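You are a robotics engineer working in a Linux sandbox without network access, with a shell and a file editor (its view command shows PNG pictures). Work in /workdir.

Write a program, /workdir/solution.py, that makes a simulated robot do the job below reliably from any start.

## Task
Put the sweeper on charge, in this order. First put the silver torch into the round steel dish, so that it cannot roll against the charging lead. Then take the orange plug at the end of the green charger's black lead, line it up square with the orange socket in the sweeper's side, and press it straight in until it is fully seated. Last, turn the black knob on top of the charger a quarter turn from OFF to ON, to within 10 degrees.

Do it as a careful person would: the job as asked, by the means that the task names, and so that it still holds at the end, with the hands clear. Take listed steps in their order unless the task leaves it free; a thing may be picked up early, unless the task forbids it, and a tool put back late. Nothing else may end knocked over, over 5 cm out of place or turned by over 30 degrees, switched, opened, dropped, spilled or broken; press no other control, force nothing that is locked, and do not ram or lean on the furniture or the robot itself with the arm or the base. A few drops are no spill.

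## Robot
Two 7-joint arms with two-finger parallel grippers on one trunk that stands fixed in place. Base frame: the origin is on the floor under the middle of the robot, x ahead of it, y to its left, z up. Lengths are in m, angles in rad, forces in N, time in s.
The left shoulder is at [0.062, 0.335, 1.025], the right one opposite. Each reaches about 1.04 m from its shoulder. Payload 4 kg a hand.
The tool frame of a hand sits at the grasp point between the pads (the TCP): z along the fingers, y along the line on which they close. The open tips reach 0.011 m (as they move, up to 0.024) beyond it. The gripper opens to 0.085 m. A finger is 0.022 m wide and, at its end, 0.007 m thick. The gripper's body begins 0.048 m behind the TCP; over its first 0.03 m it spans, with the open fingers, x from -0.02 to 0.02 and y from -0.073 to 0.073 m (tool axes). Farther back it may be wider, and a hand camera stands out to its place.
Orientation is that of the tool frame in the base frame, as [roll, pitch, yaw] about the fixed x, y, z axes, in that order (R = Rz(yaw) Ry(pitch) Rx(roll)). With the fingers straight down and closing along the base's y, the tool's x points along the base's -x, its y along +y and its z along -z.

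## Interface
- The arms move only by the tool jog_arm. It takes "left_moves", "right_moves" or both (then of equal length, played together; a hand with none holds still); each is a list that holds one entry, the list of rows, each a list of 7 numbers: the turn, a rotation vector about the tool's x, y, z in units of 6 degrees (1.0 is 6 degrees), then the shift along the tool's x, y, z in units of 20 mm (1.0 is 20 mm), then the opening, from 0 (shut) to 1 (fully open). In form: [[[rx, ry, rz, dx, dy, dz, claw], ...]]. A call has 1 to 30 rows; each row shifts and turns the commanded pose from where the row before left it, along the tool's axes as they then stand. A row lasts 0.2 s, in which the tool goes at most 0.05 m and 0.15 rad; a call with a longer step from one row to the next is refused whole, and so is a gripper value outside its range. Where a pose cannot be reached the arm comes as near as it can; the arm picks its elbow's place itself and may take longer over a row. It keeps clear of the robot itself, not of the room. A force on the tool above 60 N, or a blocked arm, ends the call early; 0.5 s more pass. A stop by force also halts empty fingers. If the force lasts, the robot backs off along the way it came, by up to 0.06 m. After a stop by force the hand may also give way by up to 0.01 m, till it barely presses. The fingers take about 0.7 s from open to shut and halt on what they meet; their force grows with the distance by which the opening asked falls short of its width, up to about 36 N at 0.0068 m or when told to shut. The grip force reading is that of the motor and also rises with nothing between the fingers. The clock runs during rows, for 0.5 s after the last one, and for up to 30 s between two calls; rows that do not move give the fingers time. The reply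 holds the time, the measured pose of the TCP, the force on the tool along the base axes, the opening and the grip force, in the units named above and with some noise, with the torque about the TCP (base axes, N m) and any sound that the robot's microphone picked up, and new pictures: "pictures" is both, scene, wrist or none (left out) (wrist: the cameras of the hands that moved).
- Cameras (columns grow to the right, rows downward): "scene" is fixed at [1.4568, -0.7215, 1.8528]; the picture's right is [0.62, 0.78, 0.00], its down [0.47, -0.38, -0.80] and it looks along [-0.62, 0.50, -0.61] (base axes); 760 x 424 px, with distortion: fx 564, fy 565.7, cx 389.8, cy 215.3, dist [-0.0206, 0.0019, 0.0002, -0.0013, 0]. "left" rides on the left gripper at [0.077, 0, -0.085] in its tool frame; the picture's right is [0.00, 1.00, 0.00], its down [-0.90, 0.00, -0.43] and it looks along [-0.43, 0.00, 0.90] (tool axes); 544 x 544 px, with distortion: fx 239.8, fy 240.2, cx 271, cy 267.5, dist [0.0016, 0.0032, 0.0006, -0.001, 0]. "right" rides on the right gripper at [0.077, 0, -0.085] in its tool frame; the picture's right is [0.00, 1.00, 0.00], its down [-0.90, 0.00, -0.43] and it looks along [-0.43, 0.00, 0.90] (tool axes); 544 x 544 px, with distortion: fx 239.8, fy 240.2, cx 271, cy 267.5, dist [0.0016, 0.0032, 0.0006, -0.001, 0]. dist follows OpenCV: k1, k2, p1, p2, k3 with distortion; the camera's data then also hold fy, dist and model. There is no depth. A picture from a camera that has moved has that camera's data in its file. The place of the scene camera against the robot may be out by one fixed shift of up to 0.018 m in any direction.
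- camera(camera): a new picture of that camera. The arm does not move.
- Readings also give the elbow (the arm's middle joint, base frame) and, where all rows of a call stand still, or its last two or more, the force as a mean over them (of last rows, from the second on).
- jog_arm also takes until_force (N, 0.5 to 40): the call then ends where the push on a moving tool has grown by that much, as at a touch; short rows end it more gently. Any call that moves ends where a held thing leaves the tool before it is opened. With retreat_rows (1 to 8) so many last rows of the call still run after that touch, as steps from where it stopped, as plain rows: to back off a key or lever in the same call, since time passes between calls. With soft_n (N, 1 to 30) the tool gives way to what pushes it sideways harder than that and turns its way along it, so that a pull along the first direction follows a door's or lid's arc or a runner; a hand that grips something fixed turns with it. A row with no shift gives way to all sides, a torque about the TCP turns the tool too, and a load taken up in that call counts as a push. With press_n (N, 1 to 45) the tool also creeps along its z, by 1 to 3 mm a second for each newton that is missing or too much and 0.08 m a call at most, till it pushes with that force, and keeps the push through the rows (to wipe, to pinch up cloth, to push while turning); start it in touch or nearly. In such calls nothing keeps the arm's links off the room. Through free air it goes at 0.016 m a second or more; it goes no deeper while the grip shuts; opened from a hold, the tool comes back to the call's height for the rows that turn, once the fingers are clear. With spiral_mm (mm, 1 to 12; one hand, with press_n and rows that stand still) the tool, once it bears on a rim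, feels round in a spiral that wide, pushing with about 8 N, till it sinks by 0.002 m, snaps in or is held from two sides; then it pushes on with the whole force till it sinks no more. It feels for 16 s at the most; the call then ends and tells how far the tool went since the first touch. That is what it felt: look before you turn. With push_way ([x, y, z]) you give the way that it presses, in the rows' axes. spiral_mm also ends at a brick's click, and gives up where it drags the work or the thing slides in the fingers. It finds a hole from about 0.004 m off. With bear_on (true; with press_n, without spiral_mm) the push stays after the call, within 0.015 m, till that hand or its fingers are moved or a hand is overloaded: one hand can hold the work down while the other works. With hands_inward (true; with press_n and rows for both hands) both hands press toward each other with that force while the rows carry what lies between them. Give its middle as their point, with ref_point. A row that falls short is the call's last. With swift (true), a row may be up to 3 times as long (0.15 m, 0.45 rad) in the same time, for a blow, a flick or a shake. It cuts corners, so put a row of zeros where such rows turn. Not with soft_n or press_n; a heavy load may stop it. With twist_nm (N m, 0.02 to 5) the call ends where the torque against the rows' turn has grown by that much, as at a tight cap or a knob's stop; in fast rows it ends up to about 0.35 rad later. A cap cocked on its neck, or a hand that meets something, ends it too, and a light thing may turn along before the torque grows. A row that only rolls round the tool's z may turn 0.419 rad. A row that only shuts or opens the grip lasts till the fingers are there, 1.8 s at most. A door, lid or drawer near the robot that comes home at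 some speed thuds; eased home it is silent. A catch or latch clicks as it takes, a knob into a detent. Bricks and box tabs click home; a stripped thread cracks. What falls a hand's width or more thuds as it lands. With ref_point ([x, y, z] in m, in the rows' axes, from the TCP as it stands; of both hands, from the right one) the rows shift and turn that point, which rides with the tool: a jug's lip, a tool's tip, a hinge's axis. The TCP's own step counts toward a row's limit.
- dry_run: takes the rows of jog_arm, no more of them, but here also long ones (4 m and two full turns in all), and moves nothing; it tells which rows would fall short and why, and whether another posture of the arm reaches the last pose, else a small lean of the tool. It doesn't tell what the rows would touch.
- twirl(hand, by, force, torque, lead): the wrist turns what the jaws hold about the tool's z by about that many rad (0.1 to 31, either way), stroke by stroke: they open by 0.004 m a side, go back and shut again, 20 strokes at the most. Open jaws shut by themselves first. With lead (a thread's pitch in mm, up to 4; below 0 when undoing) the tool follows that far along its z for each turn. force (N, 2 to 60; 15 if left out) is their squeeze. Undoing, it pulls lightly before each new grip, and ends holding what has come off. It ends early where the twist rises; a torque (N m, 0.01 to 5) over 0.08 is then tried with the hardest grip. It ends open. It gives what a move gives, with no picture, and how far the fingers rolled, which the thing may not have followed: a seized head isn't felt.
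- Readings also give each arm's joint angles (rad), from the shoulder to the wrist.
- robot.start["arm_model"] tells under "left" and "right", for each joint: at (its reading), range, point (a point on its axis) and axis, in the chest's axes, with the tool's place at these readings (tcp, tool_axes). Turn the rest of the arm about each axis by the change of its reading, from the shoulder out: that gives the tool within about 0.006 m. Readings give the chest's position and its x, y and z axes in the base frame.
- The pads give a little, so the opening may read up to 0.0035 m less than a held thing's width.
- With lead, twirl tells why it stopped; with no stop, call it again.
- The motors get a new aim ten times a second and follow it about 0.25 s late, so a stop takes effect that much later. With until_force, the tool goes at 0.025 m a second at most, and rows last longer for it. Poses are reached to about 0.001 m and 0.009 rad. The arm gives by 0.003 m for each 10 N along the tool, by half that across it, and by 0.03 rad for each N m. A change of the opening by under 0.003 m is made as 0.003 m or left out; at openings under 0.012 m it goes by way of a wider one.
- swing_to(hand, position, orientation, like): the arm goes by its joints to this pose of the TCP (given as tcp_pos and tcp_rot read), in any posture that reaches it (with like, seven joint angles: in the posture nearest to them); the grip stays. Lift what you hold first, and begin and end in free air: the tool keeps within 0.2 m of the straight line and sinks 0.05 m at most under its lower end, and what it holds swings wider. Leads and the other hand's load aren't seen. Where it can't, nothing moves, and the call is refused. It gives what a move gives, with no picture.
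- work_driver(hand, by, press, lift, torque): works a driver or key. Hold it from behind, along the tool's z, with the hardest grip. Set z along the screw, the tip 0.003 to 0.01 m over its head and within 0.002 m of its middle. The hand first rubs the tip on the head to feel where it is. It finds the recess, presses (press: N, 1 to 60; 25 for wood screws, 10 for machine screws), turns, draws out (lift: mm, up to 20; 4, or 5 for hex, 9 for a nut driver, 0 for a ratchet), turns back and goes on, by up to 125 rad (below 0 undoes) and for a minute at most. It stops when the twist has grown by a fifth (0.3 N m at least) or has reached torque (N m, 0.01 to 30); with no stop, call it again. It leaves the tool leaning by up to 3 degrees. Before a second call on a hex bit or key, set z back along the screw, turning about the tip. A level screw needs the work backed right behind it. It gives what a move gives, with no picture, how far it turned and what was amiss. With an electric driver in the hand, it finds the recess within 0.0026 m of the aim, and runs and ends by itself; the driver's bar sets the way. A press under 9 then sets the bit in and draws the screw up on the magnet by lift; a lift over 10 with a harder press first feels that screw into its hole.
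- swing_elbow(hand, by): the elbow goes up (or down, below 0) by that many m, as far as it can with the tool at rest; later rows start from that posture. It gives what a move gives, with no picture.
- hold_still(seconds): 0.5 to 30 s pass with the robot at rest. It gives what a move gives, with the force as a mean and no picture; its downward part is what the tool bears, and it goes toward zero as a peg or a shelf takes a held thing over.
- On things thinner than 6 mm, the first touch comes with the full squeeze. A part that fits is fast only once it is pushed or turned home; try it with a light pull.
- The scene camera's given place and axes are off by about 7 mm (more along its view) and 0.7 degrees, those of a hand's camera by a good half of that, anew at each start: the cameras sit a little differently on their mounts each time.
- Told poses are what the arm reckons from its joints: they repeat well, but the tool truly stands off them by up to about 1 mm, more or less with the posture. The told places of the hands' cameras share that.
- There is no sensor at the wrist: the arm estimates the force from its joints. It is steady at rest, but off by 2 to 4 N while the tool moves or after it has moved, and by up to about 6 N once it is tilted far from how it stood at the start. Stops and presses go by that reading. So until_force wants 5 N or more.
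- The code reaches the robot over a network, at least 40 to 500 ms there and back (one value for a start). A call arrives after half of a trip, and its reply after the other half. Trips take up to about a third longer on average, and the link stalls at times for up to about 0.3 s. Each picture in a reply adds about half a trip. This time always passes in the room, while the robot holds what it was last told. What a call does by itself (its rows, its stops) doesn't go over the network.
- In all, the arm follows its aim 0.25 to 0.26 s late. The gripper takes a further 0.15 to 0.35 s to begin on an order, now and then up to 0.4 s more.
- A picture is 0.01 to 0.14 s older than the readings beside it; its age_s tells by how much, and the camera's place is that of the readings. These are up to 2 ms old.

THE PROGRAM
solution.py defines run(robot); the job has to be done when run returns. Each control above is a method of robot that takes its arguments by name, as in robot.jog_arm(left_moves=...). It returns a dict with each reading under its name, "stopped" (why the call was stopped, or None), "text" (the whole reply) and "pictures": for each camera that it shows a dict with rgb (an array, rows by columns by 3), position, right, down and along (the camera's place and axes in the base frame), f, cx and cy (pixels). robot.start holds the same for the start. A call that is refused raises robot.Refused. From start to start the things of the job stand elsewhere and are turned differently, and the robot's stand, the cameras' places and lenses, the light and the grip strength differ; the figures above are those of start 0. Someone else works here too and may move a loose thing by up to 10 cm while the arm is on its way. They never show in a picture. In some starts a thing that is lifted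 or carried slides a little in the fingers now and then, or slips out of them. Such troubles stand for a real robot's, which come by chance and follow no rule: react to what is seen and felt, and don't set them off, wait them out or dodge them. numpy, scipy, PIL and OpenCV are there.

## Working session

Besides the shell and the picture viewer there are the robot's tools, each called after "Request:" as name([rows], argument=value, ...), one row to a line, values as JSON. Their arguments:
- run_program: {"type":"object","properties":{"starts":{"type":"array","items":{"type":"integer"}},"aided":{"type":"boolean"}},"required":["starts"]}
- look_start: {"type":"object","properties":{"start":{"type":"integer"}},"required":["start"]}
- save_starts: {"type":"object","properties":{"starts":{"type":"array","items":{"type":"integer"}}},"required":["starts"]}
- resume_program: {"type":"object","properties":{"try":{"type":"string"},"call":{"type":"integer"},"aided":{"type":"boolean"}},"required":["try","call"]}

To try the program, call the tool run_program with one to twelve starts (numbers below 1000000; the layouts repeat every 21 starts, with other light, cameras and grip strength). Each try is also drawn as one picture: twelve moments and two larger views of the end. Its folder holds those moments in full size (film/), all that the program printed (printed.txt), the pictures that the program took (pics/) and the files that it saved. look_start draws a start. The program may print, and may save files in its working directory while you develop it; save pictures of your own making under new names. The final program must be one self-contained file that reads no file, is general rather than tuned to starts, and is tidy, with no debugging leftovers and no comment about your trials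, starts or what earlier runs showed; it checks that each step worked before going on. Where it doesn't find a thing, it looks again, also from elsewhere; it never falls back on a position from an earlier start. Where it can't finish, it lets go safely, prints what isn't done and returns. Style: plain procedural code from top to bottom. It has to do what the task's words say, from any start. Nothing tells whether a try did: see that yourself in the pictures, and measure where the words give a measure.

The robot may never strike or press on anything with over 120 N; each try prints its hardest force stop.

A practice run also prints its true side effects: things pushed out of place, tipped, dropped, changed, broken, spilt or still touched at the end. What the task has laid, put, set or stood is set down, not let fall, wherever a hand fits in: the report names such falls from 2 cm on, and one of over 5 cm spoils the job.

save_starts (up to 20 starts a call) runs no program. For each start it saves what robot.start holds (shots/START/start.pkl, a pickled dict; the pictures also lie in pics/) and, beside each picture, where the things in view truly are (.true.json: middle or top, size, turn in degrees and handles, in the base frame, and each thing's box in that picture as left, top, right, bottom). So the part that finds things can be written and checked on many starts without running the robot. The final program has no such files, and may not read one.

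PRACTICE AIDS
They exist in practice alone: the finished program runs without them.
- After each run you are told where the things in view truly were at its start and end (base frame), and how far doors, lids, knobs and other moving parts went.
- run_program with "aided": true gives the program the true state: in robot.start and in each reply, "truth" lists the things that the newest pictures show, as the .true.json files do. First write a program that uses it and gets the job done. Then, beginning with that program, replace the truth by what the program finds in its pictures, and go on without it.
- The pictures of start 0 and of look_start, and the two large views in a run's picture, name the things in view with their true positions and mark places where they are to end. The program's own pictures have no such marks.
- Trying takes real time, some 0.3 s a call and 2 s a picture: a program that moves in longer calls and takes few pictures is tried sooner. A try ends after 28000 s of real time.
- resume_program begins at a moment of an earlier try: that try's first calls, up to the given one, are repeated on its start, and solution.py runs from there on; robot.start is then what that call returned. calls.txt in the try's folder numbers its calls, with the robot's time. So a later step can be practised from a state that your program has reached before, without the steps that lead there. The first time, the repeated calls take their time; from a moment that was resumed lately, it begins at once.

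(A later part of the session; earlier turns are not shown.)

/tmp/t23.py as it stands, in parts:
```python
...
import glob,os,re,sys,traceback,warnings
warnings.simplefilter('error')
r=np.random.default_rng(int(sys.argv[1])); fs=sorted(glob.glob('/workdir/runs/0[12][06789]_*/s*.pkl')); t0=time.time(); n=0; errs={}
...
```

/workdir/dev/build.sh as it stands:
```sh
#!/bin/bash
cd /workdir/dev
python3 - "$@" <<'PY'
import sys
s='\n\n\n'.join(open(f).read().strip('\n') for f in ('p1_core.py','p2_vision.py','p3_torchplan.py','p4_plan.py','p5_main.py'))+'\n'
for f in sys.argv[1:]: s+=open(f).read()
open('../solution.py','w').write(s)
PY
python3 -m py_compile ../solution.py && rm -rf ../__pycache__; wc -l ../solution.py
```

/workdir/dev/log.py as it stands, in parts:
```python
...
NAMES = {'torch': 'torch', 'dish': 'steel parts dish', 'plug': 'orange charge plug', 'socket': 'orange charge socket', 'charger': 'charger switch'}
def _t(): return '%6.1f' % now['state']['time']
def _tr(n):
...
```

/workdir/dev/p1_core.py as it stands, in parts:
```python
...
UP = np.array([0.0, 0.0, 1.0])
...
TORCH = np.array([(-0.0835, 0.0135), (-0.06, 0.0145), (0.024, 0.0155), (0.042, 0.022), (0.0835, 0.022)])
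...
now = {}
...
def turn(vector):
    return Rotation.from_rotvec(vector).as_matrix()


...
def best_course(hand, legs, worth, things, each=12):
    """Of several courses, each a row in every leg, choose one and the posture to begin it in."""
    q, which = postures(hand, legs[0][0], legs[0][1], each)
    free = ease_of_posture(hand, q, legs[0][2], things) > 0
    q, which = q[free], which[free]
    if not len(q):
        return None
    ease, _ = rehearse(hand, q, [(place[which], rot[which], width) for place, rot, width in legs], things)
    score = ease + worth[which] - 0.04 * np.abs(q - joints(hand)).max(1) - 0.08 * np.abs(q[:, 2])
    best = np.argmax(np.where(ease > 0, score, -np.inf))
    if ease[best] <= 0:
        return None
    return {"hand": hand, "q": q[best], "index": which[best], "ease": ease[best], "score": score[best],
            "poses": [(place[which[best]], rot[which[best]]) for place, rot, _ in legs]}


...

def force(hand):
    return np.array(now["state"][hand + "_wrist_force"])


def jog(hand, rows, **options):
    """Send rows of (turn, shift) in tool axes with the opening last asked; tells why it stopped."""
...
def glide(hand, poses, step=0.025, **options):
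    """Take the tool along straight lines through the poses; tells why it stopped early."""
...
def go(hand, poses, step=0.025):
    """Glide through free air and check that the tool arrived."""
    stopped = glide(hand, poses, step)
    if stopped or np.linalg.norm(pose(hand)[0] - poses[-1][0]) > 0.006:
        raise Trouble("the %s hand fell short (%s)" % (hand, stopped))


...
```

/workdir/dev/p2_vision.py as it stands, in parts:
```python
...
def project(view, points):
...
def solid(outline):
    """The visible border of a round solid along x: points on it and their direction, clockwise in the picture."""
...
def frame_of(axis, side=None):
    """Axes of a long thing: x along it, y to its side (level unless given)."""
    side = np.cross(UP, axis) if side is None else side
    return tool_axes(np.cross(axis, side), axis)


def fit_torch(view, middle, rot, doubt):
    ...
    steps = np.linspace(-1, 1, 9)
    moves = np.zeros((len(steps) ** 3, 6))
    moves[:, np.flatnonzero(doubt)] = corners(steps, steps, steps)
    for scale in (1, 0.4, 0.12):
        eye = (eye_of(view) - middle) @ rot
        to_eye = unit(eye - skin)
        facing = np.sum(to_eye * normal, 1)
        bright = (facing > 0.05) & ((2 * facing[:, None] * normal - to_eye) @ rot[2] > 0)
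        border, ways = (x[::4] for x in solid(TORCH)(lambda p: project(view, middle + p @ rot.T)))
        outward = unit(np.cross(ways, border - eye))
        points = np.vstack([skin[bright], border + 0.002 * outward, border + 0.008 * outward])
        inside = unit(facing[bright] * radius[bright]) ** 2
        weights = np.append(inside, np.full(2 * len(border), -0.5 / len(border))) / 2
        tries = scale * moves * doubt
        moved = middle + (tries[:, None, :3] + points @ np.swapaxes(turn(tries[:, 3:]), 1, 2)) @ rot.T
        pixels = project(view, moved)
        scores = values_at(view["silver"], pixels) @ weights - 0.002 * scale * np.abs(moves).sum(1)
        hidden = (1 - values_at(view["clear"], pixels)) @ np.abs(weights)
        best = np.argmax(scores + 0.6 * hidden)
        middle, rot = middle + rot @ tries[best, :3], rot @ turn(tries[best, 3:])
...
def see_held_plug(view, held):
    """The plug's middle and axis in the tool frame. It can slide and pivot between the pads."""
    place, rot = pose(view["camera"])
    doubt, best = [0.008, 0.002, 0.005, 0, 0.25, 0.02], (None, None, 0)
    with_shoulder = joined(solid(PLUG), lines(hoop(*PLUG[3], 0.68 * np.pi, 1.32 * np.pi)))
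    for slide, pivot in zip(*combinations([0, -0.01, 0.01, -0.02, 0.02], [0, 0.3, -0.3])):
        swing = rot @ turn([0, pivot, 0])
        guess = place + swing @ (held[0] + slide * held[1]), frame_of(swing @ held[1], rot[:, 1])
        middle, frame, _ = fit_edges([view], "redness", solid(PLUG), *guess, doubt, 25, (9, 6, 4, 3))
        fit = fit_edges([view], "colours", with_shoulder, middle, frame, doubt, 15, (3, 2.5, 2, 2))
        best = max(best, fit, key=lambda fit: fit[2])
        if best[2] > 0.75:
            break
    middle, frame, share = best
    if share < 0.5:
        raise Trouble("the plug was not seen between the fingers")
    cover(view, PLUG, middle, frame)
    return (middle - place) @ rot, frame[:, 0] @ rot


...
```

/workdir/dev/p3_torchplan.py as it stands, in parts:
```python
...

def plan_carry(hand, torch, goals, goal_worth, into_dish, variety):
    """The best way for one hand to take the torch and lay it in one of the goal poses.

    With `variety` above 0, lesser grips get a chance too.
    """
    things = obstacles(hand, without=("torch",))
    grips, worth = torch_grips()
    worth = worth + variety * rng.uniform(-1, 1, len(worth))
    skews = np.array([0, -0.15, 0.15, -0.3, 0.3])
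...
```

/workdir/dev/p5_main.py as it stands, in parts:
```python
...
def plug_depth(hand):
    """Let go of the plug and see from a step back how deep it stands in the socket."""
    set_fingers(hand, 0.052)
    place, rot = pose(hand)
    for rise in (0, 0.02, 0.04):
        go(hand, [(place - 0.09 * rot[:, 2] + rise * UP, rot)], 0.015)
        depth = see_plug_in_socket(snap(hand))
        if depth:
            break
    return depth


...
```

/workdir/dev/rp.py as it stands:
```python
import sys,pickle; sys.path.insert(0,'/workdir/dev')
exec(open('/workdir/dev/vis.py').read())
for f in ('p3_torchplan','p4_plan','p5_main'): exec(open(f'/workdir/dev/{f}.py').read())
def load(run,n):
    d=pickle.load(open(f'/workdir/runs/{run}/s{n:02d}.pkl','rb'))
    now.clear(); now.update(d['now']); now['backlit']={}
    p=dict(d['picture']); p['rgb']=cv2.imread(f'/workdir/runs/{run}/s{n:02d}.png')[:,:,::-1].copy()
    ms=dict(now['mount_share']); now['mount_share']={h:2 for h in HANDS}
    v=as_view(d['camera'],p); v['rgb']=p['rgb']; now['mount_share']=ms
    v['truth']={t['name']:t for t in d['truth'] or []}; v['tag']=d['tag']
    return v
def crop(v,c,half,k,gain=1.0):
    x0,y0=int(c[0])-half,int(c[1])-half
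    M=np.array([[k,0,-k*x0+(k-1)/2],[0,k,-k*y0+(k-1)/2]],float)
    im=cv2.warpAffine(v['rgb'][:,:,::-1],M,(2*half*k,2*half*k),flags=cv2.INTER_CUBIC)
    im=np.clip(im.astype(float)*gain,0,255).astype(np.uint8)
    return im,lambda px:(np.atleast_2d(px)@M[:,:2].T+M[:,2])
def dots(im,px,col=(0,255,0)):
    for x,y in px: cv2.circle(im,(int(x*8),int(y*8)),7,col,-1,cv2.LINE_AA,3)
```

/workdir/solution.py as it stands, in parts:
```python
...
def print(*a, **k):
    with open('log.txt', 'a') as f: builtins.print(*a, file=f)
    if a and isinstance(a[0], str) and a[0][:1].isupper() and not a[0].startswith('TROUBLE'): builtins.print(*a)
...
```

```bash
cd /workdir/dev && tail -n1 /tmp/o1.txt | cut -c1-400; python3 - <<'EOF'
def sub(f,a,b):
    s=open(f).read(); assert s.count(a)==1,(f,a,s.count(a)); open(f,'w').write(s.replace(a,b))
sub('p2_vision.py','''        border, ways = (x[::4] for x in solid(TORCH)(lambda p: project(view, middle + p @ rot.T)))
''','''        border, ways = (x[::4] for x in solid(TORCH)(lambda p: project(view, middle + p @ rot.T)))
        if not len(border):
            return 0.0, 1.0, middle, rot
''')
EOF
sed -i "s/warnings.simplefilter('error')/warnings.simplefilter('error',RuntimeWarning)/; s/t0<500/t0<240/" /tmp/t23.py
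(python3 /tmp/t23.py 1 > /tmp/o1.txt 2>&1 &) ; python3 /tmp/t23.py 2 > /tmp/o2.txt 2>&1; sleep 10; tail -n 12 /tmp/o1.txt /tmp/o2.txt | cut -c1-250
```

```text
3157 {('torch', "ZeroDivisionError('float division by zero')"): 28}
==> /tmp/o1.txt <==
1507 {}

==> /tmp/o2.txt <==
1463 {}
```

```bash
cd /workdir/dev && python3 - <<'EOF'
def sub(f,a,b):
    s=open(f).read(); assert s.count(a)==1,(f,a,s.count(a)); open(f,'w').write(s.replace(a,b))
sub('p5_main.py','''        go(hand, [(place - 0.09 * rot[:, 2] + rise * UP, rot)], 0.015)
''','''        glide(hand, [(place - 0.09 * rot[:, 2] + rise * UP, rot)], 0.015)
''')
sub('p1_core.py','''    return {"hand": hand, "q": q[best], "index": which[best], "ease": ease[best], "score": score[best],
            "poses": [(place[which[best]], rot[which[best]]) for place, rot, _ in legs]}''','''    return {"hand": hand, "q": q[best], "index": which[best], "score": score[best]}''')
EOF
grep -n '"poses"\|"ease"' p*.py; ./build.sh; python3 - <<'EOF'
import ast,re,builtins
src=open('/workdir/solution.py').read(); t=ast.parse(src)
names=[n.name for n in t.body if isinstance(n,(ast.FunctionDef,ast.ClassDef))]+[x.id for n in t.body if isinstance(n,ast.Assign) for tg in n.targets for x in ast.walk(tg) if isinstance(x,ast.Name)]
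loads={x.id for x in ast.walk(t) if isinstance(x,ast.Name) and isinstance(x.ctx,ast.Load)}
print('unused globals',[n for n in names if n not in loads]); print('dups',{n for n in names if names.count(n)>1})
for f in [n for n in t.body if isinstance(n,ast.FunctionDef)]:
    st={x.id for x in ast.walk(f) if isinstance(x,ast.Name) and isinstance(x.ctx,ast.Store)}|{a.arg for x in ast.walk(f) if isinstance(x,ast.arguments) for a in x.args+[y for y in (x.vararg,x.kwarg) if y]}|{x.name for x in ast.walk(f) if isinstance(x,(ast.FunctionDef,ast.ExceptHandler)) and x is not f}
    ld={x.id for x in ast.walk(f) if isinstance(x,ast.Name) and isinstance(x.ctx,ast.Load)}
    un=st-ld-{'_'}; ud=ld-st-set(names)-set(dir(builtins))-{'np','cv2','ndimage','Rotation'}; sh=st&set(names)
    if un or ud or sh: print(f.name,'unused',un,'undefined',ud,'shadows',sh)
for k in ('light','colours','shade','redness','coolness','orange','green','dark','white','steel','silver','wood'): print(k,src.count('"%s"'%k),end='; ')
EOF
```

```text
1689 ../solution.py
unused globals ['force', 'run']
dups set()
see_held_plug unused set() undefined set() shadows {'swing'}
plan_carry unused set() undefined set() shadows {'take'}
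plan_turn_on_bench unused set() undefined set() shadows {'take'}
light 9; colours 8; shade 2; redness 6; coolness 2; orange 4; green 2; dark 2; white 1; steel 2; silver 5; wood 2; 
```

```bash
cd /workdir/dev && python3 - <<'EOF'
import re
def sub(f,a,b):
    s=open(f).read(); assert s.count(a)==1,(f,a,s.count(a)); open(f,'w').write(s.replace(a,b))
sub('p1_core.py','''def force(hand):
    return np.array(now["state"][hand + "_wrist_force"])


''','')
sub('log.py','''def _t():''','''def force(hand): return np.array(now["state"][hand + "_wrist_force"])
def _t():''')
sub('p2_vision.py','''        swing = rot @ turn([0, pivot, 0])
        guess = place + swing @ (held[0] + slide * held[1]), frame_of(swing @ held[1], rot[:, 1])''','''        pivoted = rot @ turn([0, pivot, 0])
        guess = place + pivoted @ (held[0] + slide * held[1]), frame_of(pivoted @ held[1], rot[:, 1])''')
s=open('p3_torchplan.py').read()
a=s.index('def plan_carry'); head,body=s[:a],s[a:]
out=[]
for line in body.split('\n'):
    if '"""' not in line:
        line=re.sub(r'\btake\b','pick',line); line=re.sub(r'\btake_roll\b','pick_roll',line)
    out.append(line)
open('p3_torchplan.py','w').write(head+'\n'.join(out))
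EOF
./build.sh; awk 'length>120' ../solution.py; grep -n -i -E "start [0-9]|trial|debug|truth|open\(|pickle" ../solution.py; sed -n '/^def plan_carry/,/^def best_of/p' ../solution.py; cp ../solution.py final_v1.py
```

```text
1685 ../solution.py
def plan_carry(hand, torch, goals, goal_worth, into_dish, variety):
    """The best way for one hand to take the torch and lay it in one of the goal poses.

    With `variety` above 0, lesser grips get a chance too.
    """
    things = obstacles(hand, without=("torch",))
    grips, worth = torch_grips()
    worth = worth + variety * rng.uniform(-1, 1, len(worth))
    skews = np.array([0, -0.15, 0.15, -0.3, 0.3])
    pick, pick_roll = np.empty((2, len(skews), len(grips)))
    for spot in np.unique(grips[:, 0]):
        at = grips[:, 0] == spot
        pick[:, at], pick_roll[:, at] = rate_laying(hand, squared(*torch, spot, skews), grips[at], things, False)
    pick -= 2 * np.abs(skews)[:, None]
    usable = np.flatnonzero(pick.max(0) > -5)
    if not len(usable):
        return None
    skew, grips, worth = pick.argmax(0)[usable], grips[usable], worth[usable]
    pick, pick_roll = pick[skew, usable], pick_roll[skew, usable]
    lay, lay_roll = rate_laying(hand, goals, grips, things, into_dish)
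    extra = worth + (goal_worth - 0.1 * np.abs(wrapped(bearing(goals[1]) - bearing(torch[1]))))[:, None]
    rating = np.minimum(pick, lay) + 0.3 * (pick + lay) + extra
    i, j = np.unravel_index(np.argsort(-(rating + rng.uniform(0, 0.2, rating.shape)), None)[:40], rating.shape)
    i, j = i[np.minimum(pick[j], lay[i, j]) > -5], j[np.minimum(pick[j], lay[i, j]) > -5]
    if not len(i):
        return None
    legs = take_legs(hand, torch, grips[j].T, skews[skew[j]], pick_roll[j], into_dish)
    legs += lay_legs(hand, grips[j].T, (goals[0][i], goals[1][i]), lay_roll[i, j], into_dish)
    extra = extra[i, j] - 0.5 * (np.abs(pick_roll[j]) + np.abs(lay_roll[i, j])) - 2 * np.abs(skews[skew[j]])
    plan = best_course(hand, legs, extra, things)
    if plan:
        i, j = i[plan["index"]], j[plan["index"]]
        plan.update(grip=grips[j], skew=skews[skew[j]], roll=pick_roll[j], goal=(goals[0][i], goals[1][i]),
                    into_dish=into_dish)
    return plan


def best_of(plans):
```

Request:
run_program(starts=[42,43,44,45,46,47,48,49,50,51,52])

```text
start 42: the program ran to its end; ended at 228 s after 88 calls; force stops 0; side effects: none; picture: runs/023_start42/film.png
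truly, at the start (base frame, m): torch middle [0.902, -0.158, 0.922], turned -56.0 degrees; steel parts dish middle [0.969, 0.003, 0.921], turned -49.0 degrees; orange charge plug middle [0.725, 0.074, 0.918], turned -45.0 degrees; orange charge socket middle [0.603, 0.37, 0.859], turned -45.0 degrees; charger switch middle [0.466, -0.247, 1.01], turned to 0.0 degrees (shut 0.0, open 90.0); sweeper key middle [0.629, 0.474, 1.165], turned -45.0 degrees
truly, at the end (base frame, m): torch middle [0.941, 0.006, 0.952], turned -12.0 degrees; steel parts dish middle [0.969, 0.003, 0.921], turned -49.0 degrees; orange charge plug middle [0.594, 0.361, 0.891], turned 130.0 degrees; orange charge socket middle [0.603, 0.37, 0.859], turned -45.0 degrees; charger switch middle [0.467, -0.247, 1.01], turned to 90.0 degrees (shut 0.0, open 90.0); charger cord middle [0.638, 0.09, 0.931]; sweeper key middle [0.629, 0.474, 1.165], turned -45.0 degrees
truly, parts that move: charger switch turns from 0 (shut) to 90 (open) degrees: 0 at the start, 0 to 90 on the way, 90 at the end; left drive lever turns from 0 (shut) to 12 (open) degrees: 0.1 at the start, 0.1 to 0.1 on the way, 0.1 at the end; outlet flap turns from 0 (shut) to 85 (open) degrees: -0 at the start, -0 to -0 on the way, -0 at the end; left cab door turns from 0 (shut) to 100 (open) degrees: 0 at the start, 0 to 0 on the way, 0 at the end
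Trying again, since the torch slipped out of the fingers.
The sweeper is on charge.

start 43: the program ran to its end; ended at 427 s after 174 calls; force stops 0; side effects: fuse dish was pushed out of place; picture: runs/023_start43/film.png
truly, at the start (base frame, m): torch middle [0.863, -0.105, 0.922], turned -62.0 degrees; steel parts dish middle [0.959, 0.055, 0.921], turned 44.0 degrees; orange charge plug middle [0.689, 0.18, 0.918], turned -45.0 degrees; orange charge socket middle [0.568, 0.476, 0.859], turned -45.0 degrees; charger switch middle [0.431, -0.141, 1.01], turned to 0.0 degrees (shut 0.0, open 90.0); measuring jug middle [0.594, -0.269, 0.972], turned 55.0 degrees; charger cord middle [0.593, 0.03, 0.905]
truly, at the end (base frame, m): torch middle [0.795, -0.019, 0.952], turned -9.0 degrees; steel parts dish middle [0.819, -0.025, 0.921], turned 79.0 degrees; orange charge plug middle [0.559, 0.467, 0.891], turned 132.0 degrees; orange charge socket middle [0.568, 0.476, 0.859], turned -45.0 degrees; charger switch middle [0.432, -0.141, 1.01], turned to 90.0 degrees (shut 0.0, open 90.0); measuring jug middle [0.594, -0.269, 0.972], turned 55.0 degrees; charger cord middle [0.604, 0.197, 0.931]
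truly, parts that move: charger switch turns from 0 (shut) to 90 (open) degrees: 0 at the start, 0 to 90 on the way, 90 at the end; left cab door turns from 0 (shut) to 100 (open) degrees: 0 at the start, 0 to 0 on the way, 0 at the end; blue horn button slides from 0 (shut) to 4 (open) mm: -0 at the start, -0 to -0 on the way, -0 at the end; key switch turns from 0 (shut) to 60 (open) degrees: 0 at the start, 0 to 0 on the way, 0 at the end; red parking brake lever turns from 0 (shut) to 100 (open) degrees: -0 at the start, -0 to -0 on the way, -0 at the end; left drive lever turns from 0 (shut) to 12 (open) degrees: 0.1 at the start, 0.1 to 0.1 on the way, 0.1 at the end; outlet flap turns from 0 (shut) to 85 (open) degrees: -0 at the start, -0 to -0 on the way, -0 at the end
Trying again, since the torch slipped out of the fingers.
Trying again, since the left arm has no free way from where it stands.
Trying again, since the left arm has no free way from where it stands.
Trying again, since the left arm has no free way from where it stands.
Trying again, since the left arm has no free way from where it stands.
Trying again, since the left arm has no free way from where it stands.
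Trying again, since the dish is not where it was.
The sweeper is on charge.

start 44: the program ran to its end; ended at 195 s after 87 calls; force stops 0; side effects: none; picture: runs/023_start44/film.png
truly, at the start (base frame, m): torch middle [0.675, 0.497, 0.922], turned 26.0 degrees; steel parts dish middle [0.662, 0.655, 0.921], turned -102.0 degrees; orange charge plug middle [0.36, 0.565, 0.918], turned 0.0 degrees; orange charge socket middle [0.065, 0.688, 0.859], turned 0.0 degrees; charger switch middle [0.404, 0.155, 1.01], turned to 0.0 degrees (shut 0.0, open 90.0); charger cord middle [0.398, 0.39, 0.905]
truly, at the end (base frame, m): torch middle [0.639, 0.644, 0.952], turned 29.0 degrees; steel parts dish middle [0.662, 0.655, 0.921], turned -102.0 degrees; orange charge plug middle [0.065, 0.675, 0.891], turned -131.0 degrees; orange charge socket middle [0.065, 0.688, 0.859], turned 0.0 degrees; charger switch middle [0.405, 0.156, 1.01], turned to 90.0 degrees (shut 0.0, open 90.0); charger cord middle [0.283, 0.531, 0.942]
truly, parts that move: charger switch turns from 0 (shut) to 90 (open) degrees: 0 at the start, 0 to 90 on the way, 90 at the end; blue horn button slides from 0 (shut) to 4 (open) mm: -0 at the start, -0 to -0 on the way, -0 at the end; red parking brake lever turns from 0 (shut) to 100 (open) degrees: -0 at the start, -0 to -0 on the way, -0 at the end; left drive lever turns from 0 (shut) to 12 (open) degrees: 0.1 at the start, 0.1 to 0.1 on the way, 0.1 at the end; outlet flap turns from 0 (shut) to 85 (open) degrees: -0 at the start, -0 to -0 on the way, -0 at the end
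The sweeper is on charge.

start 45: the program ran to its end; ended at 174 s after 70 calls; force stops 0; side effects: none; picture: runs/023_start45/film.png
truly, at the start (base frame, m): torch middle [0.886, -0.173, 0.922], turned -5.0 degrees; steel parts dish middle [0.926, 0.007, 0.921], turned -45.0 degrees; orange charge plug middle [0.689, 0.109, 0.918], turned -45.0 degrees; orange charge socket middle [0.568, 0.405, 0.859], turned -45.0 degrees; charger switch middle [0.431, -0.212, 1.01], turned to 0.0 degrees (shut 0.0, open 90.0); measuring jug middle [0.594, -0.339, 0.972], turned 55.0 degrees; sweeper key middle [0.594, 0.509, 1.165], turned -45.0 degrees; charger cord middle [0.593, -0.041, 0.905]
truly, at the end (base frame, m): torch middle [0.901, 0.006, 0.952], turned 20.0 degrees; steel parts dish middle [0.926, 0.007, 0.921], turned -45.0 degrees; orange charge plug middle [0.559, 0.396, 0.891], turned 131.0 degrees; orange charge socket middle [0.568, 0.405, 0.859], turned -45.0 degrees; charger switch middle [0.432, -0.212, 1.01], turned to 90.0 degrees (shut 0.0, open 90.0); charger cord middle [0.603, 0.126, 0.931]; measuring jug middle [0.594, -0.339, 0.972], turned 55.0 degrees; sweeper key middle [0.594, 0.509, 1.165], turned -45.0 degrees
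truly, parts that move: charger switch turns from 0 (shut) to 90 (open) degrees: 0 at the start, 0 to 90 on the way, 90 at the end; red parking brake lever turns from 0 (shut) to 100 (open) degrees: -0 at the start, -0 to -0 on the way, -0 at the end; left drive lever turns from 0 (shut) to 12 (open) degrees: 0.1 at the start, 0.1 to 0.1 on the way, 0.1 at the end; outlet flap turns from 0 (shut) to 85 (open) degrees: -0 at the start, -0 to -0 on the way, -0 at the end
The sweeper is on charge.

start 46: the program ran to its end; ended at 216 s after 95 calls; force stops 0; side effects: none; picture: runs/023_start46/film.png
truly, at the start (base frame, m): torch middle [0.832, -0.13, 0.922], turned 122.0 degrees; steel parts dish middle [0.998, -0.058, 0.921], turned -72.0 degrees; orange charge plug middle [0.689, 0.109, 0.918], turned -45.0 degrees; orange charge socket middle [0.568, 0.405, 0.859], turned -45.0 degrees; charger switch middle [0.431, -0.212, 1.01], turned to 0.0 degrees (shut 0.0, open 90.0); measuring jug middle [0.594, -0.339, 0.972], turned 55.0 degrees; charger cord middle [0.593, -0.041, 0.905]
truly, at the end (base frame, m): torch middle [0.967, -0.063, 0.952], turned 2.0 degrees; steel parts dish middle [0.998, -0.058, 0.921], turned -72.0 degrees; orange charge plug middle [0.559, 0.396, 0.891], turned 127.0 degrees; orange charge socket middle [0.568, 0.405, 0.859], turned -45.0 degrees; charger switch middle [0.432, -0.212, 1.01], turned to 89.9 degrees (shut 0.0, open 90.0); charger cord middle [0.602, 0.125, 0.93]; measuring jug middle [0.594, -0.339, 0.972], turned 55.0 degrees
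truly, parts that move: charger switch turns from 0 (shut) to 90 (open) degrees: 0 at the start, 0 to 90 on the way, 89.9 at the end; blue horn button slides from 0 (shut) to 4 (open) mm: -0 at the start, -0 to -0 on the way, -0 at the end; red parking brake lever turns from 0 (shut) to 100 (open) degrees: -0 at the start, -0 to -0 on the way, -0 at the end; left drive lever turns from 0 (shut) to 12 (open) degrees: 0.1 at the start, 0.1 to 0.1 on the way, 0.1 at the end; outlet flap turns from 0 (shut) to 85 (open) degrees: -0 at the start, -0 to -0 on the way, -0 at the end; left cab door turns from 0 (shut) to 100 (open) degrees: 0 at the start, 0 to 0 on the way, 0 at the end
The sweeper is on charge.

start 47: the program ran to its end; ended at 246 s after 90 calls; force stops 0; side effects: none; picture: runs/023_start47/film.png
truly, at the start (base frame, m): torch middle [0.806, -0.141, 0.922], turned 45.0 degrees; steel parts dish middle [0.95, -0.019, 0.921], turned 31.0 degrees; orange charge plug middle [0.689, 0.109, 0.918], turned -45.0 degrees; orange charge socket middle [0.568, 0.405, 0.859], turned -45.0 degrees; charger switch middle [0.431, -0.212, 1.01], turned to 0.0 degrees (shut 0.0, open 90.0); measuring jug middle [0.594, -0.339, 0.972], turned 55.0 degrees; charger cord middle [0.593, -0.041, 0.905]
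truly, at the end (base frame, m): torch middle [0.926, -0.025, 0.952], turned 19.0 degrees; steel parts dish middle [0.95, -0.019, 0.921], turned 31.0 degrees; orange charge plug middle [0.559, 0.396, 0.891], turned 132.0 degrees; orange charge socket middle [0.568, 0.405, 0.859], turned -45.0 degrees; charger switch middle [0.432, -0.212, 1.01], turned to 90.0 degrees (shut 0.0, open 90.0); charger cord middle [0.603, 0.126, 0.931]; measuring jug middle [0.594, -0.339, 0.972], turned 55.0 degrees
truly, parts that move: charger switch turns from 0 (shut) to 90 (open) degrees: 0 at the start, 0 to 90 on the way, 90 at the end; blue horn button slides from 0 (shut) to 4 (open) mm: -0 at the start, -0 to -0 on the way, -0 at the end; key switch turns from 0 (shut) to 60 (open) degrees: 0 at the start, 0 to 0 on the way, 0 at the end; red parking brake lever turns from 0 (shut) to 100 (open) degrees: -0 at the start, -0 to -0 on the way, -0 at the end; left drive lever turns from 0 (shut) to 12 (open) degrees: 0.1 at the start, 0.1 to 0.1 on the way, 0.1 at the end; outlet flap turns from 0 (shut) to 85 (open) degrees: -0 at the start, -0 to -0 on the way, -0 at the end; left cab door turns from 0 (shut) to 100 (open) degrees: 0 at the start, 0 to 0 on the way, 0 at the end
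The sweeper is on charge.

start 48: the program ran to its end; ended at 162 s after 73 calls; force stops 0; side effects: none; picture: runs/023_start48/film.png
truly, at the start (base frame, m): torch middle [0.763, 0.566, 0.922], turned 172.0 degrees; steel parts dish middle [0.631, 0.727, 0.921], turned -166.0 degrees; orange charge plug middle [0.41, 0.615, 0.918], turned 0.0 degrees; orange charge socket middle [0.115, 0.738, 0.859], turned 0.0 degrees; charger switch middle [0.454, 0.205, 1.01], turned to 0.0 degrees (shut 0.0, open 90.0); charger cord middle [0.448, 0.44, 0.905]
truly, at the end (base frame, m): torch middle [0.646, 0.745, 0.952], turned -130.0 degrees; steel parts dish middle [0.631, 0.727, 0.921], turned -166.0 degrees; orange charge plug middle [0.115, 0.725, 0.891], turned -137.0 degrees; orange charge socket middle [0.115, 0.738, 0.859], turned 0.0 degrees; charger switch middle [0.455, 0.206, 1.01], turned to 89.6 degrees (shut 0.0, open 90.0); charger cord middle [0.335, 0.579, 0.938]
truly, parts that move: charger switch turns from 0 (shut) to 90 (open) degrees: 0 at the start, 0 to 89.6 on the way, 89.6 at the end; left drive lever turns from 0 (shut) to 12 (open) degrees: 0.1 at the start, 0.1 to 0.1 on the way, 0.1 at the end; outlet flap turns from 0 (shut) to 85 (open) degrees: -0 at the start, -0 to -0 on the way, -0 at the end
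The sweeper is on charge.

start 49: the program ran to its end; ended at 254 s after 94 calls; force stops 0; side effects: none; picture: runs/023_start49/film.png
truly, at the start (base frame, m): torch middle [0.829, -0.132, 0.922], turned 73.0 degrees; steel parts dish middle [1.007, -0.035, 0.921], turned 142.0 degrees; orange charge plug middle [0.689, 0.109, 0.918], turned -45.0 degrees; orange charge socket middle [0.568, 0.405, 0.859], turned -45.0 degrees; charger switch middle [0.431, -0.212, 1.01], turned to 0.0 degrees (shut 0.0, open 90.0); measuring jug middle [0.594, -0.339, 0.972], turned 55.0 degrees; charger cord middle [0.593, -0.041, 0.905]
truly, at the end (base frame, m): torch middle [0.976, -0.041, 0.953], turned 9.0 degrees; steel parts dish middle [1.007, -0.035, 0.921], turned 142.0 degrees; orange charge plug middle [0.558, 0.396, 0.891], turned 132.0 degrees; orange charge socket middle [0.568, 0.405, 0.859], turned -45.0 degrees; charger switch middle [0.432, -0.212, 1.01], turned to 90.0 degrees (shut 0.0, open 90.0); charger cord middle [0.604, 0.126, 0.931]; measuring jug middle [0.594, -0.339, 0.972], turned 55.0 degrees
truly, parts that move: charger switch turns from 0 (shut) to 90 (open) degrees: 0 at the start, 0 to 90 on the way, 90 at the end; blue horn button slides from 0 (shut) to 4 (open) mm: -0 at the start, -0 to -0 on the way, -0 at the end; left cab door turns from 0 (shut) to 100 (open) degrees: 0 at the start, 0 to 0 on the way, 0 at the end; red parking brake lever turns from 0 (shut) to 100 (open) degrees: -0 at the start, -0 to -0 on the way, -0 at the end; left drive lever turns from 0 (shut) to 12 (open) degrees: 0.1 at the start, 0.1 to 0.1 on the way, 0.1 at the end; outlet flap turns from 0 (shut) to 85 (open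) degrees: -0 at the start, -0 to -0 on the way, -0 at the end
The sweeper is on charge.

start 50: the program ran to its end; ended at 157 s after 70 calls; force stops 0; side effects: none; picture: runs/023_start50/film.png
truly, at the start (base frame, m): torch middle [0.901, -0.107, 0.922], turned 136.0 degrees; steel parts dish middle [0.952, 0.068, 0.921], turned -133.0 degrees; orange charge plug middle [0.725, 0.144, 0.918], turned -45.0 degrees; orange charge socket middle [0.603, 0.441, 0.859], turned -45.0 degrees; charger switch middle [0.466, -0.176, 1.01], turned to 0.0 degrees (shut 0.0, open 90.0); measuring jug middle [0.629, -0.304, 0.972], turned 55.0 degrees
truly, at the end (base frame, m): torch middle [0.981, 0.063, 0.953], turned 172.0 degrees; steel parts dish middle [0.952, 0.068, 0.921], turned -133.0 degrees; orange charge plug middle [0.594, 0.431, 0.891], turned 132.0 degrees; orange charge socket middle [0.603, 0.441, 0.859], turned -45.0 degrees; charger switch middle [0.467, -0.176, 1.01], turned to 89.9 degrees (shut 0.0, open 90.0); charger cord middle [0.639, 0.162, 0.931]; measuring jug middle [0.629, -0.304, 0.972], turned 55.0 degrees
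truly, parts that move: charger switch turns from 0 (shut) to 90 (open) degrees: 0 at the start, 0 to 89.9 on the way, 89.9 at the end; blue horn button slides from 0 (shut) to 4 (open) mm: -0 at the start, -0 to -0 on the way, -0 at the end; red parking brake lever turns from 0 (shut) to 100 (open) degrees: -0 at the start, -0 to -0 on the way, -0 at the end; left drive lever turns from 0 (shut) to 12 (open) degrees: 0.1 at the start, 0.1 to 0.1 on the way, 0.1 at the end; outlet flap turns from 0 (shut) to 85 (open) degrees: -0 at the start, -0 to -0 on the way, -0 at the end; left cab door turns from 0 (shut) to 100 (open) degrees: 0 at the start, 0 to 0 on the way, 0 at the end
The sweeper is on charge.

start 51: the program ran to its end; ended at 209 s after 95 calls; force stops 0; side effects: none; picture: runs/023_start51/film.png
truly, at the start (base frame, m): torch middle [0.841, -0.106, 0.922], turned 45.0 degrees; steel parts dish middle [0.953, 0.072, 0.921], turned 122.0 degrees; orange charge plug middle [0.725, 0.144, 0.918], turned -45.0 degrees; orange charge socket middle [0.603, 0.441, 0.859], turned -45.0 degrees; charger switch middle [0.466, -0.176, 1.01], turned to 0.0 degrees (shut 0.0, open 90.0); measuring jug middle [0.629, -0.304, 0.972], turned 55.0 degrees
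truly, at the end (base frame, m): torch middle [0.928, 0.078, 0.952], turned -10.0 degrees; steel parts dish middle [0.953, 0.072, 0.921], turned 122.0 degrees; orange charge plug middle [0.594, 0.431, 0.891], turned 127.0 degrees; orange charge socket middle [0.603, 0.441, 0.859], turned -45.0 degrees; charger switch middle [0.467, -0.176, 1.01], turned to 89.8 degrees (shut 0.0, open 90.0); measuring jug middle [0.629, -0.304, 0.972], turned 55.0 degrees; charger cord middle [0.638, 0.16, 0.931]
truly, parts that move: charger switch turns from 0 (shut) to 90 (open) degrees: 0 at the start, 0 to 89.8 on the way, 89.8 at the end; red parking brake lever turns from 0 (shut) to 100 (open) degrees: -0 at the start, -0 to -0 on the way, -0 at the end; left drive lever turns from 0 (shut) to 12 (open) degrees: 0.1 at the start, 0.1 to 0.1 on the way, 0.1 at the end; left cab door turns from 0 (shut) to 100 (open) degrees: 0 at the start, 0 to 0 on the way, 0 at the end
The sweeper is on charge.

start 52: the program ran to its end; ended at 160 s after 70 calls; force stops 0; side effects: none; picture: runs/023_start52/film.png
truly, at the start (base frame, m): torch middle [0.751, 0.45, 0.922], turned -176.0 degrees; steel parts dish middle [0.616, 0.627, 0.921], turned 11.0 degrees; orange charge plug middle [0.41, 0.515, 0.918], turned 0.0 degrees; orange charge socket middle [0.115, 0.638, 0.859], turned 0.0 degrees; charger switch middle [0.454, 0.105, 1.01], turned to 0.0 degrees (shut 0.0, open 90.0); blue horn button middle [0.107, 0.735, 1.155], slid to -0.0 (shut 0.0, open 0.004); charger cord middle [0.448, 0.34, 0.905]; sweeper key middle [0.06, 0.73, 1.165], turned 0.0 degrees; left cab door middle [0.105, 0.64, 1.581], turned to 0.0 degrees (shut 0.0, open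 100.0)
truly, at the end (base frame, m): torch middle [0.629, 0.645, 0.952], turned -120.0 degrees; steel parts dish middle [0.616, 0.627, 0.921], turned 11.0 degrees; orange charge plug middle [0.115, 0.625, 0.891], turned -127.0 degrees; orange charge socket middle [0.115, 0.638, 0.859], turned 0.0 degrees; charger switch middle [0.455, 0.106, 1.01], turned to 89.7 degrees (shut 0.0, open 90.0); charger cord middle [0.332, 0.482, 0.939]; blue horn button middle [0.107, 0.735, 1.155], slid to -0.0 (shut 0.0, open 0.004); sweeper key middle [0.06, 0.73, 1.165], turned 0.0 degrees; left cab door middle [0.105, 0.64, 1.581], turned to 0.0 degrees (shut 0.0, open 100.0)
truly, parts that move: charger switch turns from 0 (shut) to 90 (open) degrees: 0 at the start, 0 to 89.7 on the way, 89.7 at the end; blue horn button slides from 0 (shut) to 4 (open) mm: -0 at the start, -0 to -0 on the way, -0 at the end; left cab door turns from 0 (shut) to 100 (open) degrees: 0 at the start, 0 to 0 on the way, 0 at the end; red parking brake lever turns from 0 (shut) to 100 (open) degrees: -0 at the start, -0 to -0 on the way, -0 at the end; left drive lever turns from 0 (shut) to 12 (open) degrees: 0.1 at the start, 0.1 to 0.1 on the way, 0.1 at the end; outlet flap turns from 0 (shut) to 85 (open) degrees: -0 at the start, -0 to -0 on the way, -0 at the end
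The sweeper is on charge.
```

View /workdir/runs/023_start43/film.png

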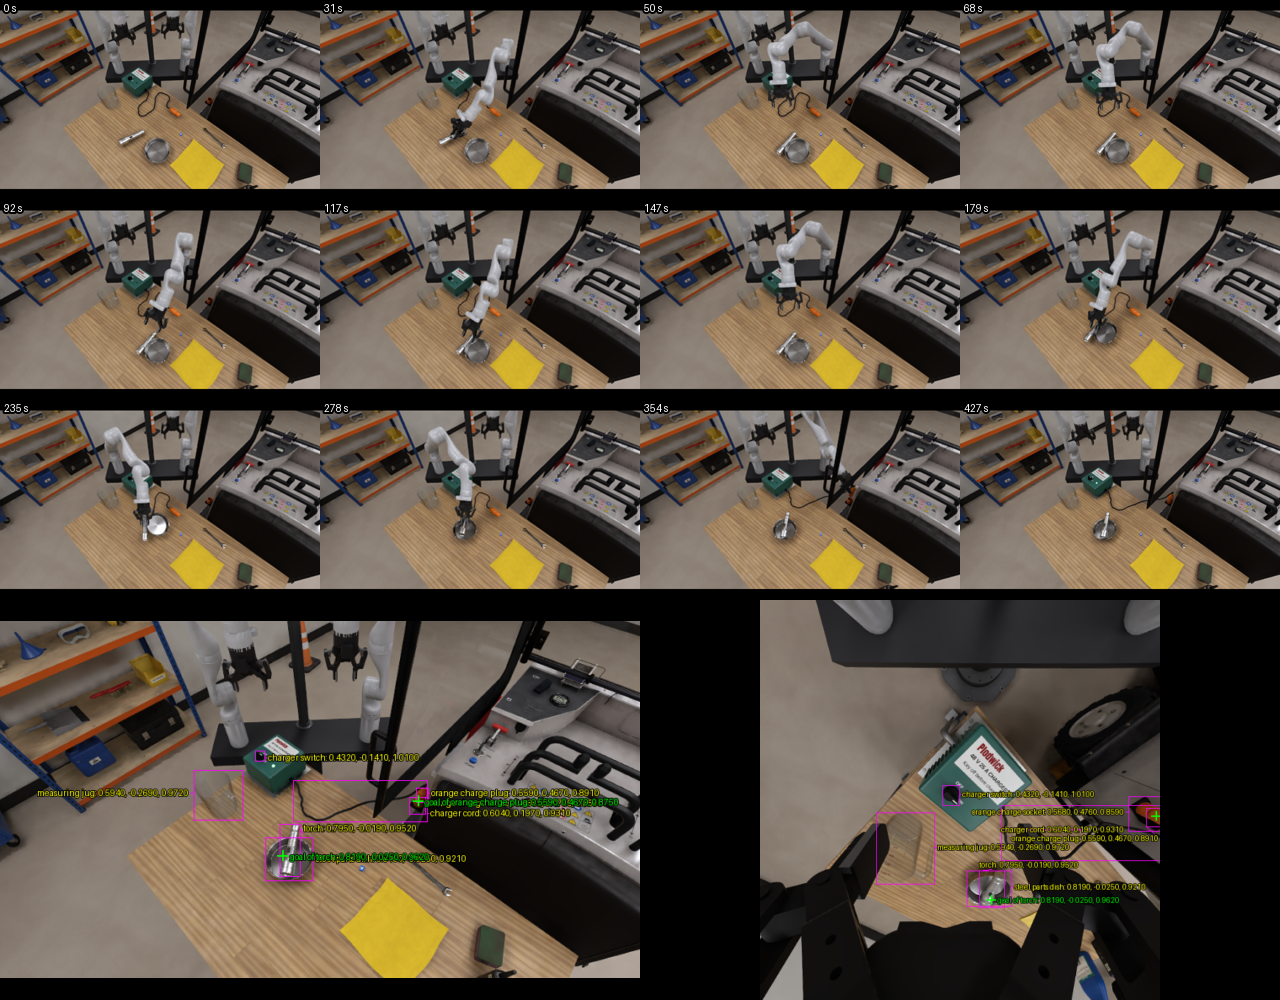

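```bash
cd /workdir/dev && ./build.sh log.py; ls ../runs/023_start43 ../runs/023_start43/pics | head -20; cut -c1-150 ../runs/023_start43/calls.txt | head -8
```

```text
1771 ../solution.py
../runs/023_start43:
calls.txt
film
film.png
pics
printed.txt
solution.py

../runs/023_start43/pics:
000_left.json
000_left.png
000_right.json
000_right.png
000_scene.json
000_scene.png
003_left.json
003_left.png
006_left.json
006_left.png
009_left.json
1 11.5 s swing_to
2 11.8 s camera
3 18.4 s swing_to
4 18.6 s camera
5 21.0 s jog_arm
6 22.8 s jog_arm
7 23.0 s camera
8 24.4 s jog_arm
```

Request:
run_program(starts=[43], aided=true)

```text
start 43: the program ran to its end; ended at 208 s after 85 calls; force stops 0; side effects: none; picture: runs/024_start43/film.png
truly, at the start (base frame, m): torch middle [0.863, -0.105, 0.922], turned -62.0 degrees; steel parts dish middle [0.959, 0.055, 0.921], turned 44.0 degrees; orange charge plug middle [0.689, 0.18, 0.918], turned -45.0 degrees; orange charge socket middle [0.568, 0.476, 0.859], turned -45.0 degrees; charger switch middle [0.431, -0.141, 1.01], turned to 0.0 degrees (shut 0.0, open 90.0); measuring jug middle [0.594, -0.269, 0.972], turned 55.0 degrees; charger cord middle [0.593, 0.03, 0.905]
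truly, at the end (base frame, m): torch middle [0.933, 0.072, 0.952], turned -32.0 degrees; steel parts dish middle [0.959, 0.055, 0.921], turned 44.0 degrees; orange charge plug middle [0.559, 0.467, 0.891], turned 130.0 degrees; orange charge socket middle [0.568, 0.476, 0.859], turned -45.0 degrees; charger switch middle [0.432, -0.141, 1.01], turned to 90.0 degrees (shut 0.0, open 90.0); measuring jug middle [0.594, -0.269, 0.972], turned 55.0 degrees; charger cord middle [0.603, 0.196, 0.931]
truly, parts that move: charger switch turns from 0 (shut) to 90 (open) degrees: 0 at the start, 0 to 90 on the way, 90 at the end; blue horn button slides from 0 (shut) to 4 (open) mm: -0 at the start, -0 to -0 on the way, -0 at the end; key switch turns from 0 (shut) to 60 (open) degrees: 0 at the start, 0 to 0 on the way, 0 at the end; red parking brake lever turns from 0 (shut) to 100 (open) degrees: -0 at the start, -0 to -0 on the way, -0 at the end; left drive lever turns from 0 (shut) to 12 (open) degrees: 0.1 at the start, 0.1 to 0.1 on the way, 0.1 at the end; outlet flap turns from 0 (shut) to 85 (open) degrees: -0 at the start, -0 to -0 on the way, -0 at the end; left cab door turns from 0 (shut) to 100 (open) degrees: 0 at the start, 0 to 0 on the way, 0 at the end
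Trying again, since the torch slipped out of the fingers.
The sweeper is on charge.
```

```bash
cd /workdir && ls runs/023_start43/pics/*.png | xargs -n1 basename | tr '\n' ' '; echo; sed -n '8,100p' runs/023_start43/calls.txt | awk '{printf "%s:%s:%s ", $1,$2,$4}'; echo; cat dev/resume.sh; cat runs/023_start43/pics/003_left.json | tr -d ' \n' | cut -c1-600; echo; grep -E "plan|slipped|see torch|took|TRUE" runs/024_start43/log.txt | head -24 | cut -c1-220
```

```text
000_left.png 000_right.png 000_scene.png 003_left.png 006_left.png 009_left.png 025_left.png 026_scene.png 029_left.png 034_left.png 035_scene.png 038_left.png 043_left.png 044_scene.png 047_left.png 052_left.png 053_scene.png 056_left.png 059_left.png 066_left.png 067_scene.png 069_left.png 075_left.png 076_scene.png 078_left.png 082_left.png 097_left.png 107_right.png 110_right.png 119_right.png 127_right.png 129_right.png 133_right.png 141_right.png 148_right.png 159_left.png 162_left.png 169_left.png 171_left.png 173_left.png 176_left.png 178_left.png 180_left.png 189_left.png 197_right.png 208_right.png 
8:24.4:jog_arm 9:27.5:jog_arm 10:29.3:jog_arm 11:30.6:jog_arm 12:32.6:jog_arm 13:35.2:jog_arm 14:37.4:jog_arm 15:41.3:jog_arm 16:43.4:jog_arm 17:48.5:swing_to 18:48.8:camera 19:50.1:camera 20:56.4:swing_to 21:56.6:camera 22:58.4:jog_arm 23:62.4:jog_arm 24:66.8:swing_to 25:67.1:camera 26:68.3:camera 27:74.5:swing_to 28:74.8:camera 29:76.6:jog_arm 30:80.5:jog_arm 31:84.6:swing_to 32:84.8:camera 33:86.1:camera 34:92.1:swing_to 35:92.4:camera 36:94.2:jog_arm 37:98.2:jog_arm 38:102.4:swing_to 39:102.6:camera 40:104.3:camera 41:110.4:swing_to 42:110.7:camera 43:113.0:jog_arm 44:114.8:jog_arm 45:115.0:camera 46:116.8:jog_arm 47:120.8:jog_arm 48:122.8:jog_arm 49:127.6:swing_to 50:127.9:camera 51:129.1:camera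 52:135.5:swing_to 53:135.8:camera 54:138.3:jog_arm 55:142.3:jog_arm 56:146.5:swing_to 57:146.8:camera 58:148.0:camera 59:153.2:swing_to 60:153.4:camera 61:155.8:jog_arm 62:157.6:jog_arm 63:157.8:camera 64:159.2:jog_arm 65:162.2:jog_arm 66:168.4:jog_arm 67:169.7:jog_arm 68:170.9:jog_arm 69:173.5:jog_arm 70:175.0:jog_arm 71:176.9:jog_arm 72:178.7:jog_arm 73:180.6:jog_arm 74:182.7:jog_arm 75:185.5:swing_to 76:185.7:camera 77:199.8:swing_to 78:203.1:swing_to 79:205.5:swing_to 80:207.6:swing_to 81:211.1:swing_to 82:214.7:swing_to 83:214.9:camera 84:217.1:jog_arm 85:218.8:jog_arm 86:219.1:camera 87:220.5:jog_arm 88:223.5:jog_arm 89:229.6:jog_arm 90:231.0:jog_arm 91:232.7:jog_arm 92:235.3:jog_arm 93:235.6:camera 94:239.1:jog_arm 95:242.1:jog_arm 96:244.8:jog_arm 97:248.9:jog_arm 98:250.8:jog_arm 99:253.1:swing_to 100:253.4:camera 
#!/bin/bash
# usage: resume.sh RUN SNAP 'python statements'  -> builds a dev solution that starts from that snap's state, prints the call number
cd /workdir/dev
python3 - "$1" "$2" "$3" <<'PY'
import sys,base64,pickle,re
run,n,code=sys.argv[1],int(sys.argv[2]),sys.argv[3]
d=pickle.load(open(f'/workdir/runs/{run}/s{n:02d}.pkl','rb'))
b=base64.b64encode(pickle.dumps(d['now'])).decode()
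body='\n'.join('        '+l for l in code.split('\n'))
open('/tmp/res.py','w').write(f'''
import base64
def run(robot):
    TR.clear(); CNT[0] = {n}
    now.clear(); now.update(pickle.loads(base64.b64decode("{b}"))); now.update(robot=robot, backlit={{}})
    now["state"] = robot.hold_still(seconds=0.5)
    try:
{body}
    except Trouble as e: print('TROUBLE', e)
''')
calls=[l for l in open(f'/workdir/runs/{run}/calls.txt') if 'camera' in l]
print(len(calls),'camera calls; first snap here:',min(int(f[1:3]) for f in __import__('os').listdir(f'/workdir/runs/{run}') if re.match(r's\d\d.pkl',f)))
print(calls[n-1] if n<=len(calls) else calls)
PY
./build.sh log.py /tmp/res.py
{"position":[0.7652,0.039,1.2145],"right":[-0.6969,-0.6931,-0.1843],"down":[-0.6795,0.7203,-0.1395],"along":[0.2295,0.028,-0.9729],"f":239.8,"cx":271.0,"cy":267.5,"fy":240.2,"dist":[0.0016,0.0032,0.0006,-0.001,0],"model":"radial","age_s":0.048}

       see torch scene 0.89 [ 0.8477 -0.0896  0.919 ] -61 err [-15.3  15.4  -3. ] yaw 1.3 tilt 0
       see torch right 0.84 [ 0.8567 -0.1047  0.919 ] -62 err [-6.3  0.3 -3. ] yaw -0.3 tilt 0
       see torch left 0.61 [ 0.8596 -0.1073  0.919 ] -60 err [-3.4 -2.3 -3. ] yaw 1.9 tilt 0
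       see torch left 0.92 [ 0.8606 -0.0996  0.919 ] -62 err [-2.4  5.4 -3. ] yaw 0.3 tilt 0
  11.7 plan {'hand': 'left', 'q': [0.29, 0.89, 0.08, 0.94, -0.92, 0.76, 1.39], 'score': -0.21, 'grip': [-0.01, 0.84, 0.01, 1.0], 'skew': 0.0, 'roll': -0.15, 'into_dish': True}
       see torch left 0.95 [ 0.8611 -0.1012  0.919 ] -62 err [-1.9  3.8 -3. ] yaw -0.1 tilt 0
       see torch left 0.90 [ 0.8607 -0.101   0.919 ] -62 err [-2.3  4.  -3. ] yaw -0.4 tilt 0
  31.3 took torch 0.0296 [ 0.8522 -0.0902  0.9318]
Trying again, since the torch slipped out of the fingers.
       see torch left 0.94 [ 0.869  -0.0942  0.919 ] -62 err [-3.   3.8 -2. ] yaw 2.3 tilt 36
  44.5 plan {'hand': 'left', 'q': [0.26, 0.87, 0.07, 0.97, -0.94, 0.77, 1.43], 'score': -0.14, 'grip': [-0.03, 0.84, 0.01, 1.0], 'skew': 0.0, 'roll': -0.15, 'into_dish': True}
       see torch left 0.94 [ 0.8687 -0.0957  0.919 ] -62 err [-3.3  2.3 -2. ] yaw 1.6 tilt 36
       see torch left 0.93 [ 0.8711 -0.1002  0.919 ] -62 err [-0.9 -2.2 -2. ] yaw 1.6 tilt 36
  64.9 took torch 0.0296 [ 0.8549 -0.0733  0.93  ]
      TRUE torch {'centre': [0.935, 0.073, 0.976], 'yaw': -30.0, 'tilt': 37, 'foot_top_z': [0.93, 1.022], '_n': 7} tcp [0.9047 0.0809 0.9884]
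       see torch left 1.07 [0.9301 0.0701 0.9477] -28 err [-2.9 -1.9 -4.3] yaw 3.8 tilt 38
  85.8 plan {'hand': 'left', 'q': [0.62, 0.64, -0.12, 1.26, -2.3, -1.29, 1.39], 'score': 0.53, 'lean': 0.73, 'heading': 0.78, 'skew': 0}
 117.4 took plug 0.0368 [0.6777 0.1693 0.9303]
 159.1 plan {'hand': 'right', 'q': [0.49, 0.24, 0.03, 1.45, -0.01, 1.44, 1.89], 'score': 0.62, 'flip': 0.0}
```

```bash
cd /workdir && python3 - <<'EOF'
import cv2,numpy as np
P='runs/023_start43/pics/'
ims=[]
for n in ('025_left','029_left','059_left','075_left','078_left','082_left'):
    im=cv2.imread(P+n+'.png'); im=cv2.resize(im,(420,420),interpolation=cv2.INTER_AREA); cv2.putText(im,n,(5,18),0,.6,(0,255,255),2); ims.append(im)
cv2.imwrite('dev/m1.png',np.vstack([np.hstack(ims[:3]),np.hstack(ims[3:])]))
EOF
ls runs/023_start43/film
```

```text
00_0s.png
01_31s.png
02_50s.png
03_68s.png
04_92s.png
05_117s.png
06_147s.png
07_179s.png
08_235s.png
09_278s.png
10_354s.png
11_427s.png
```

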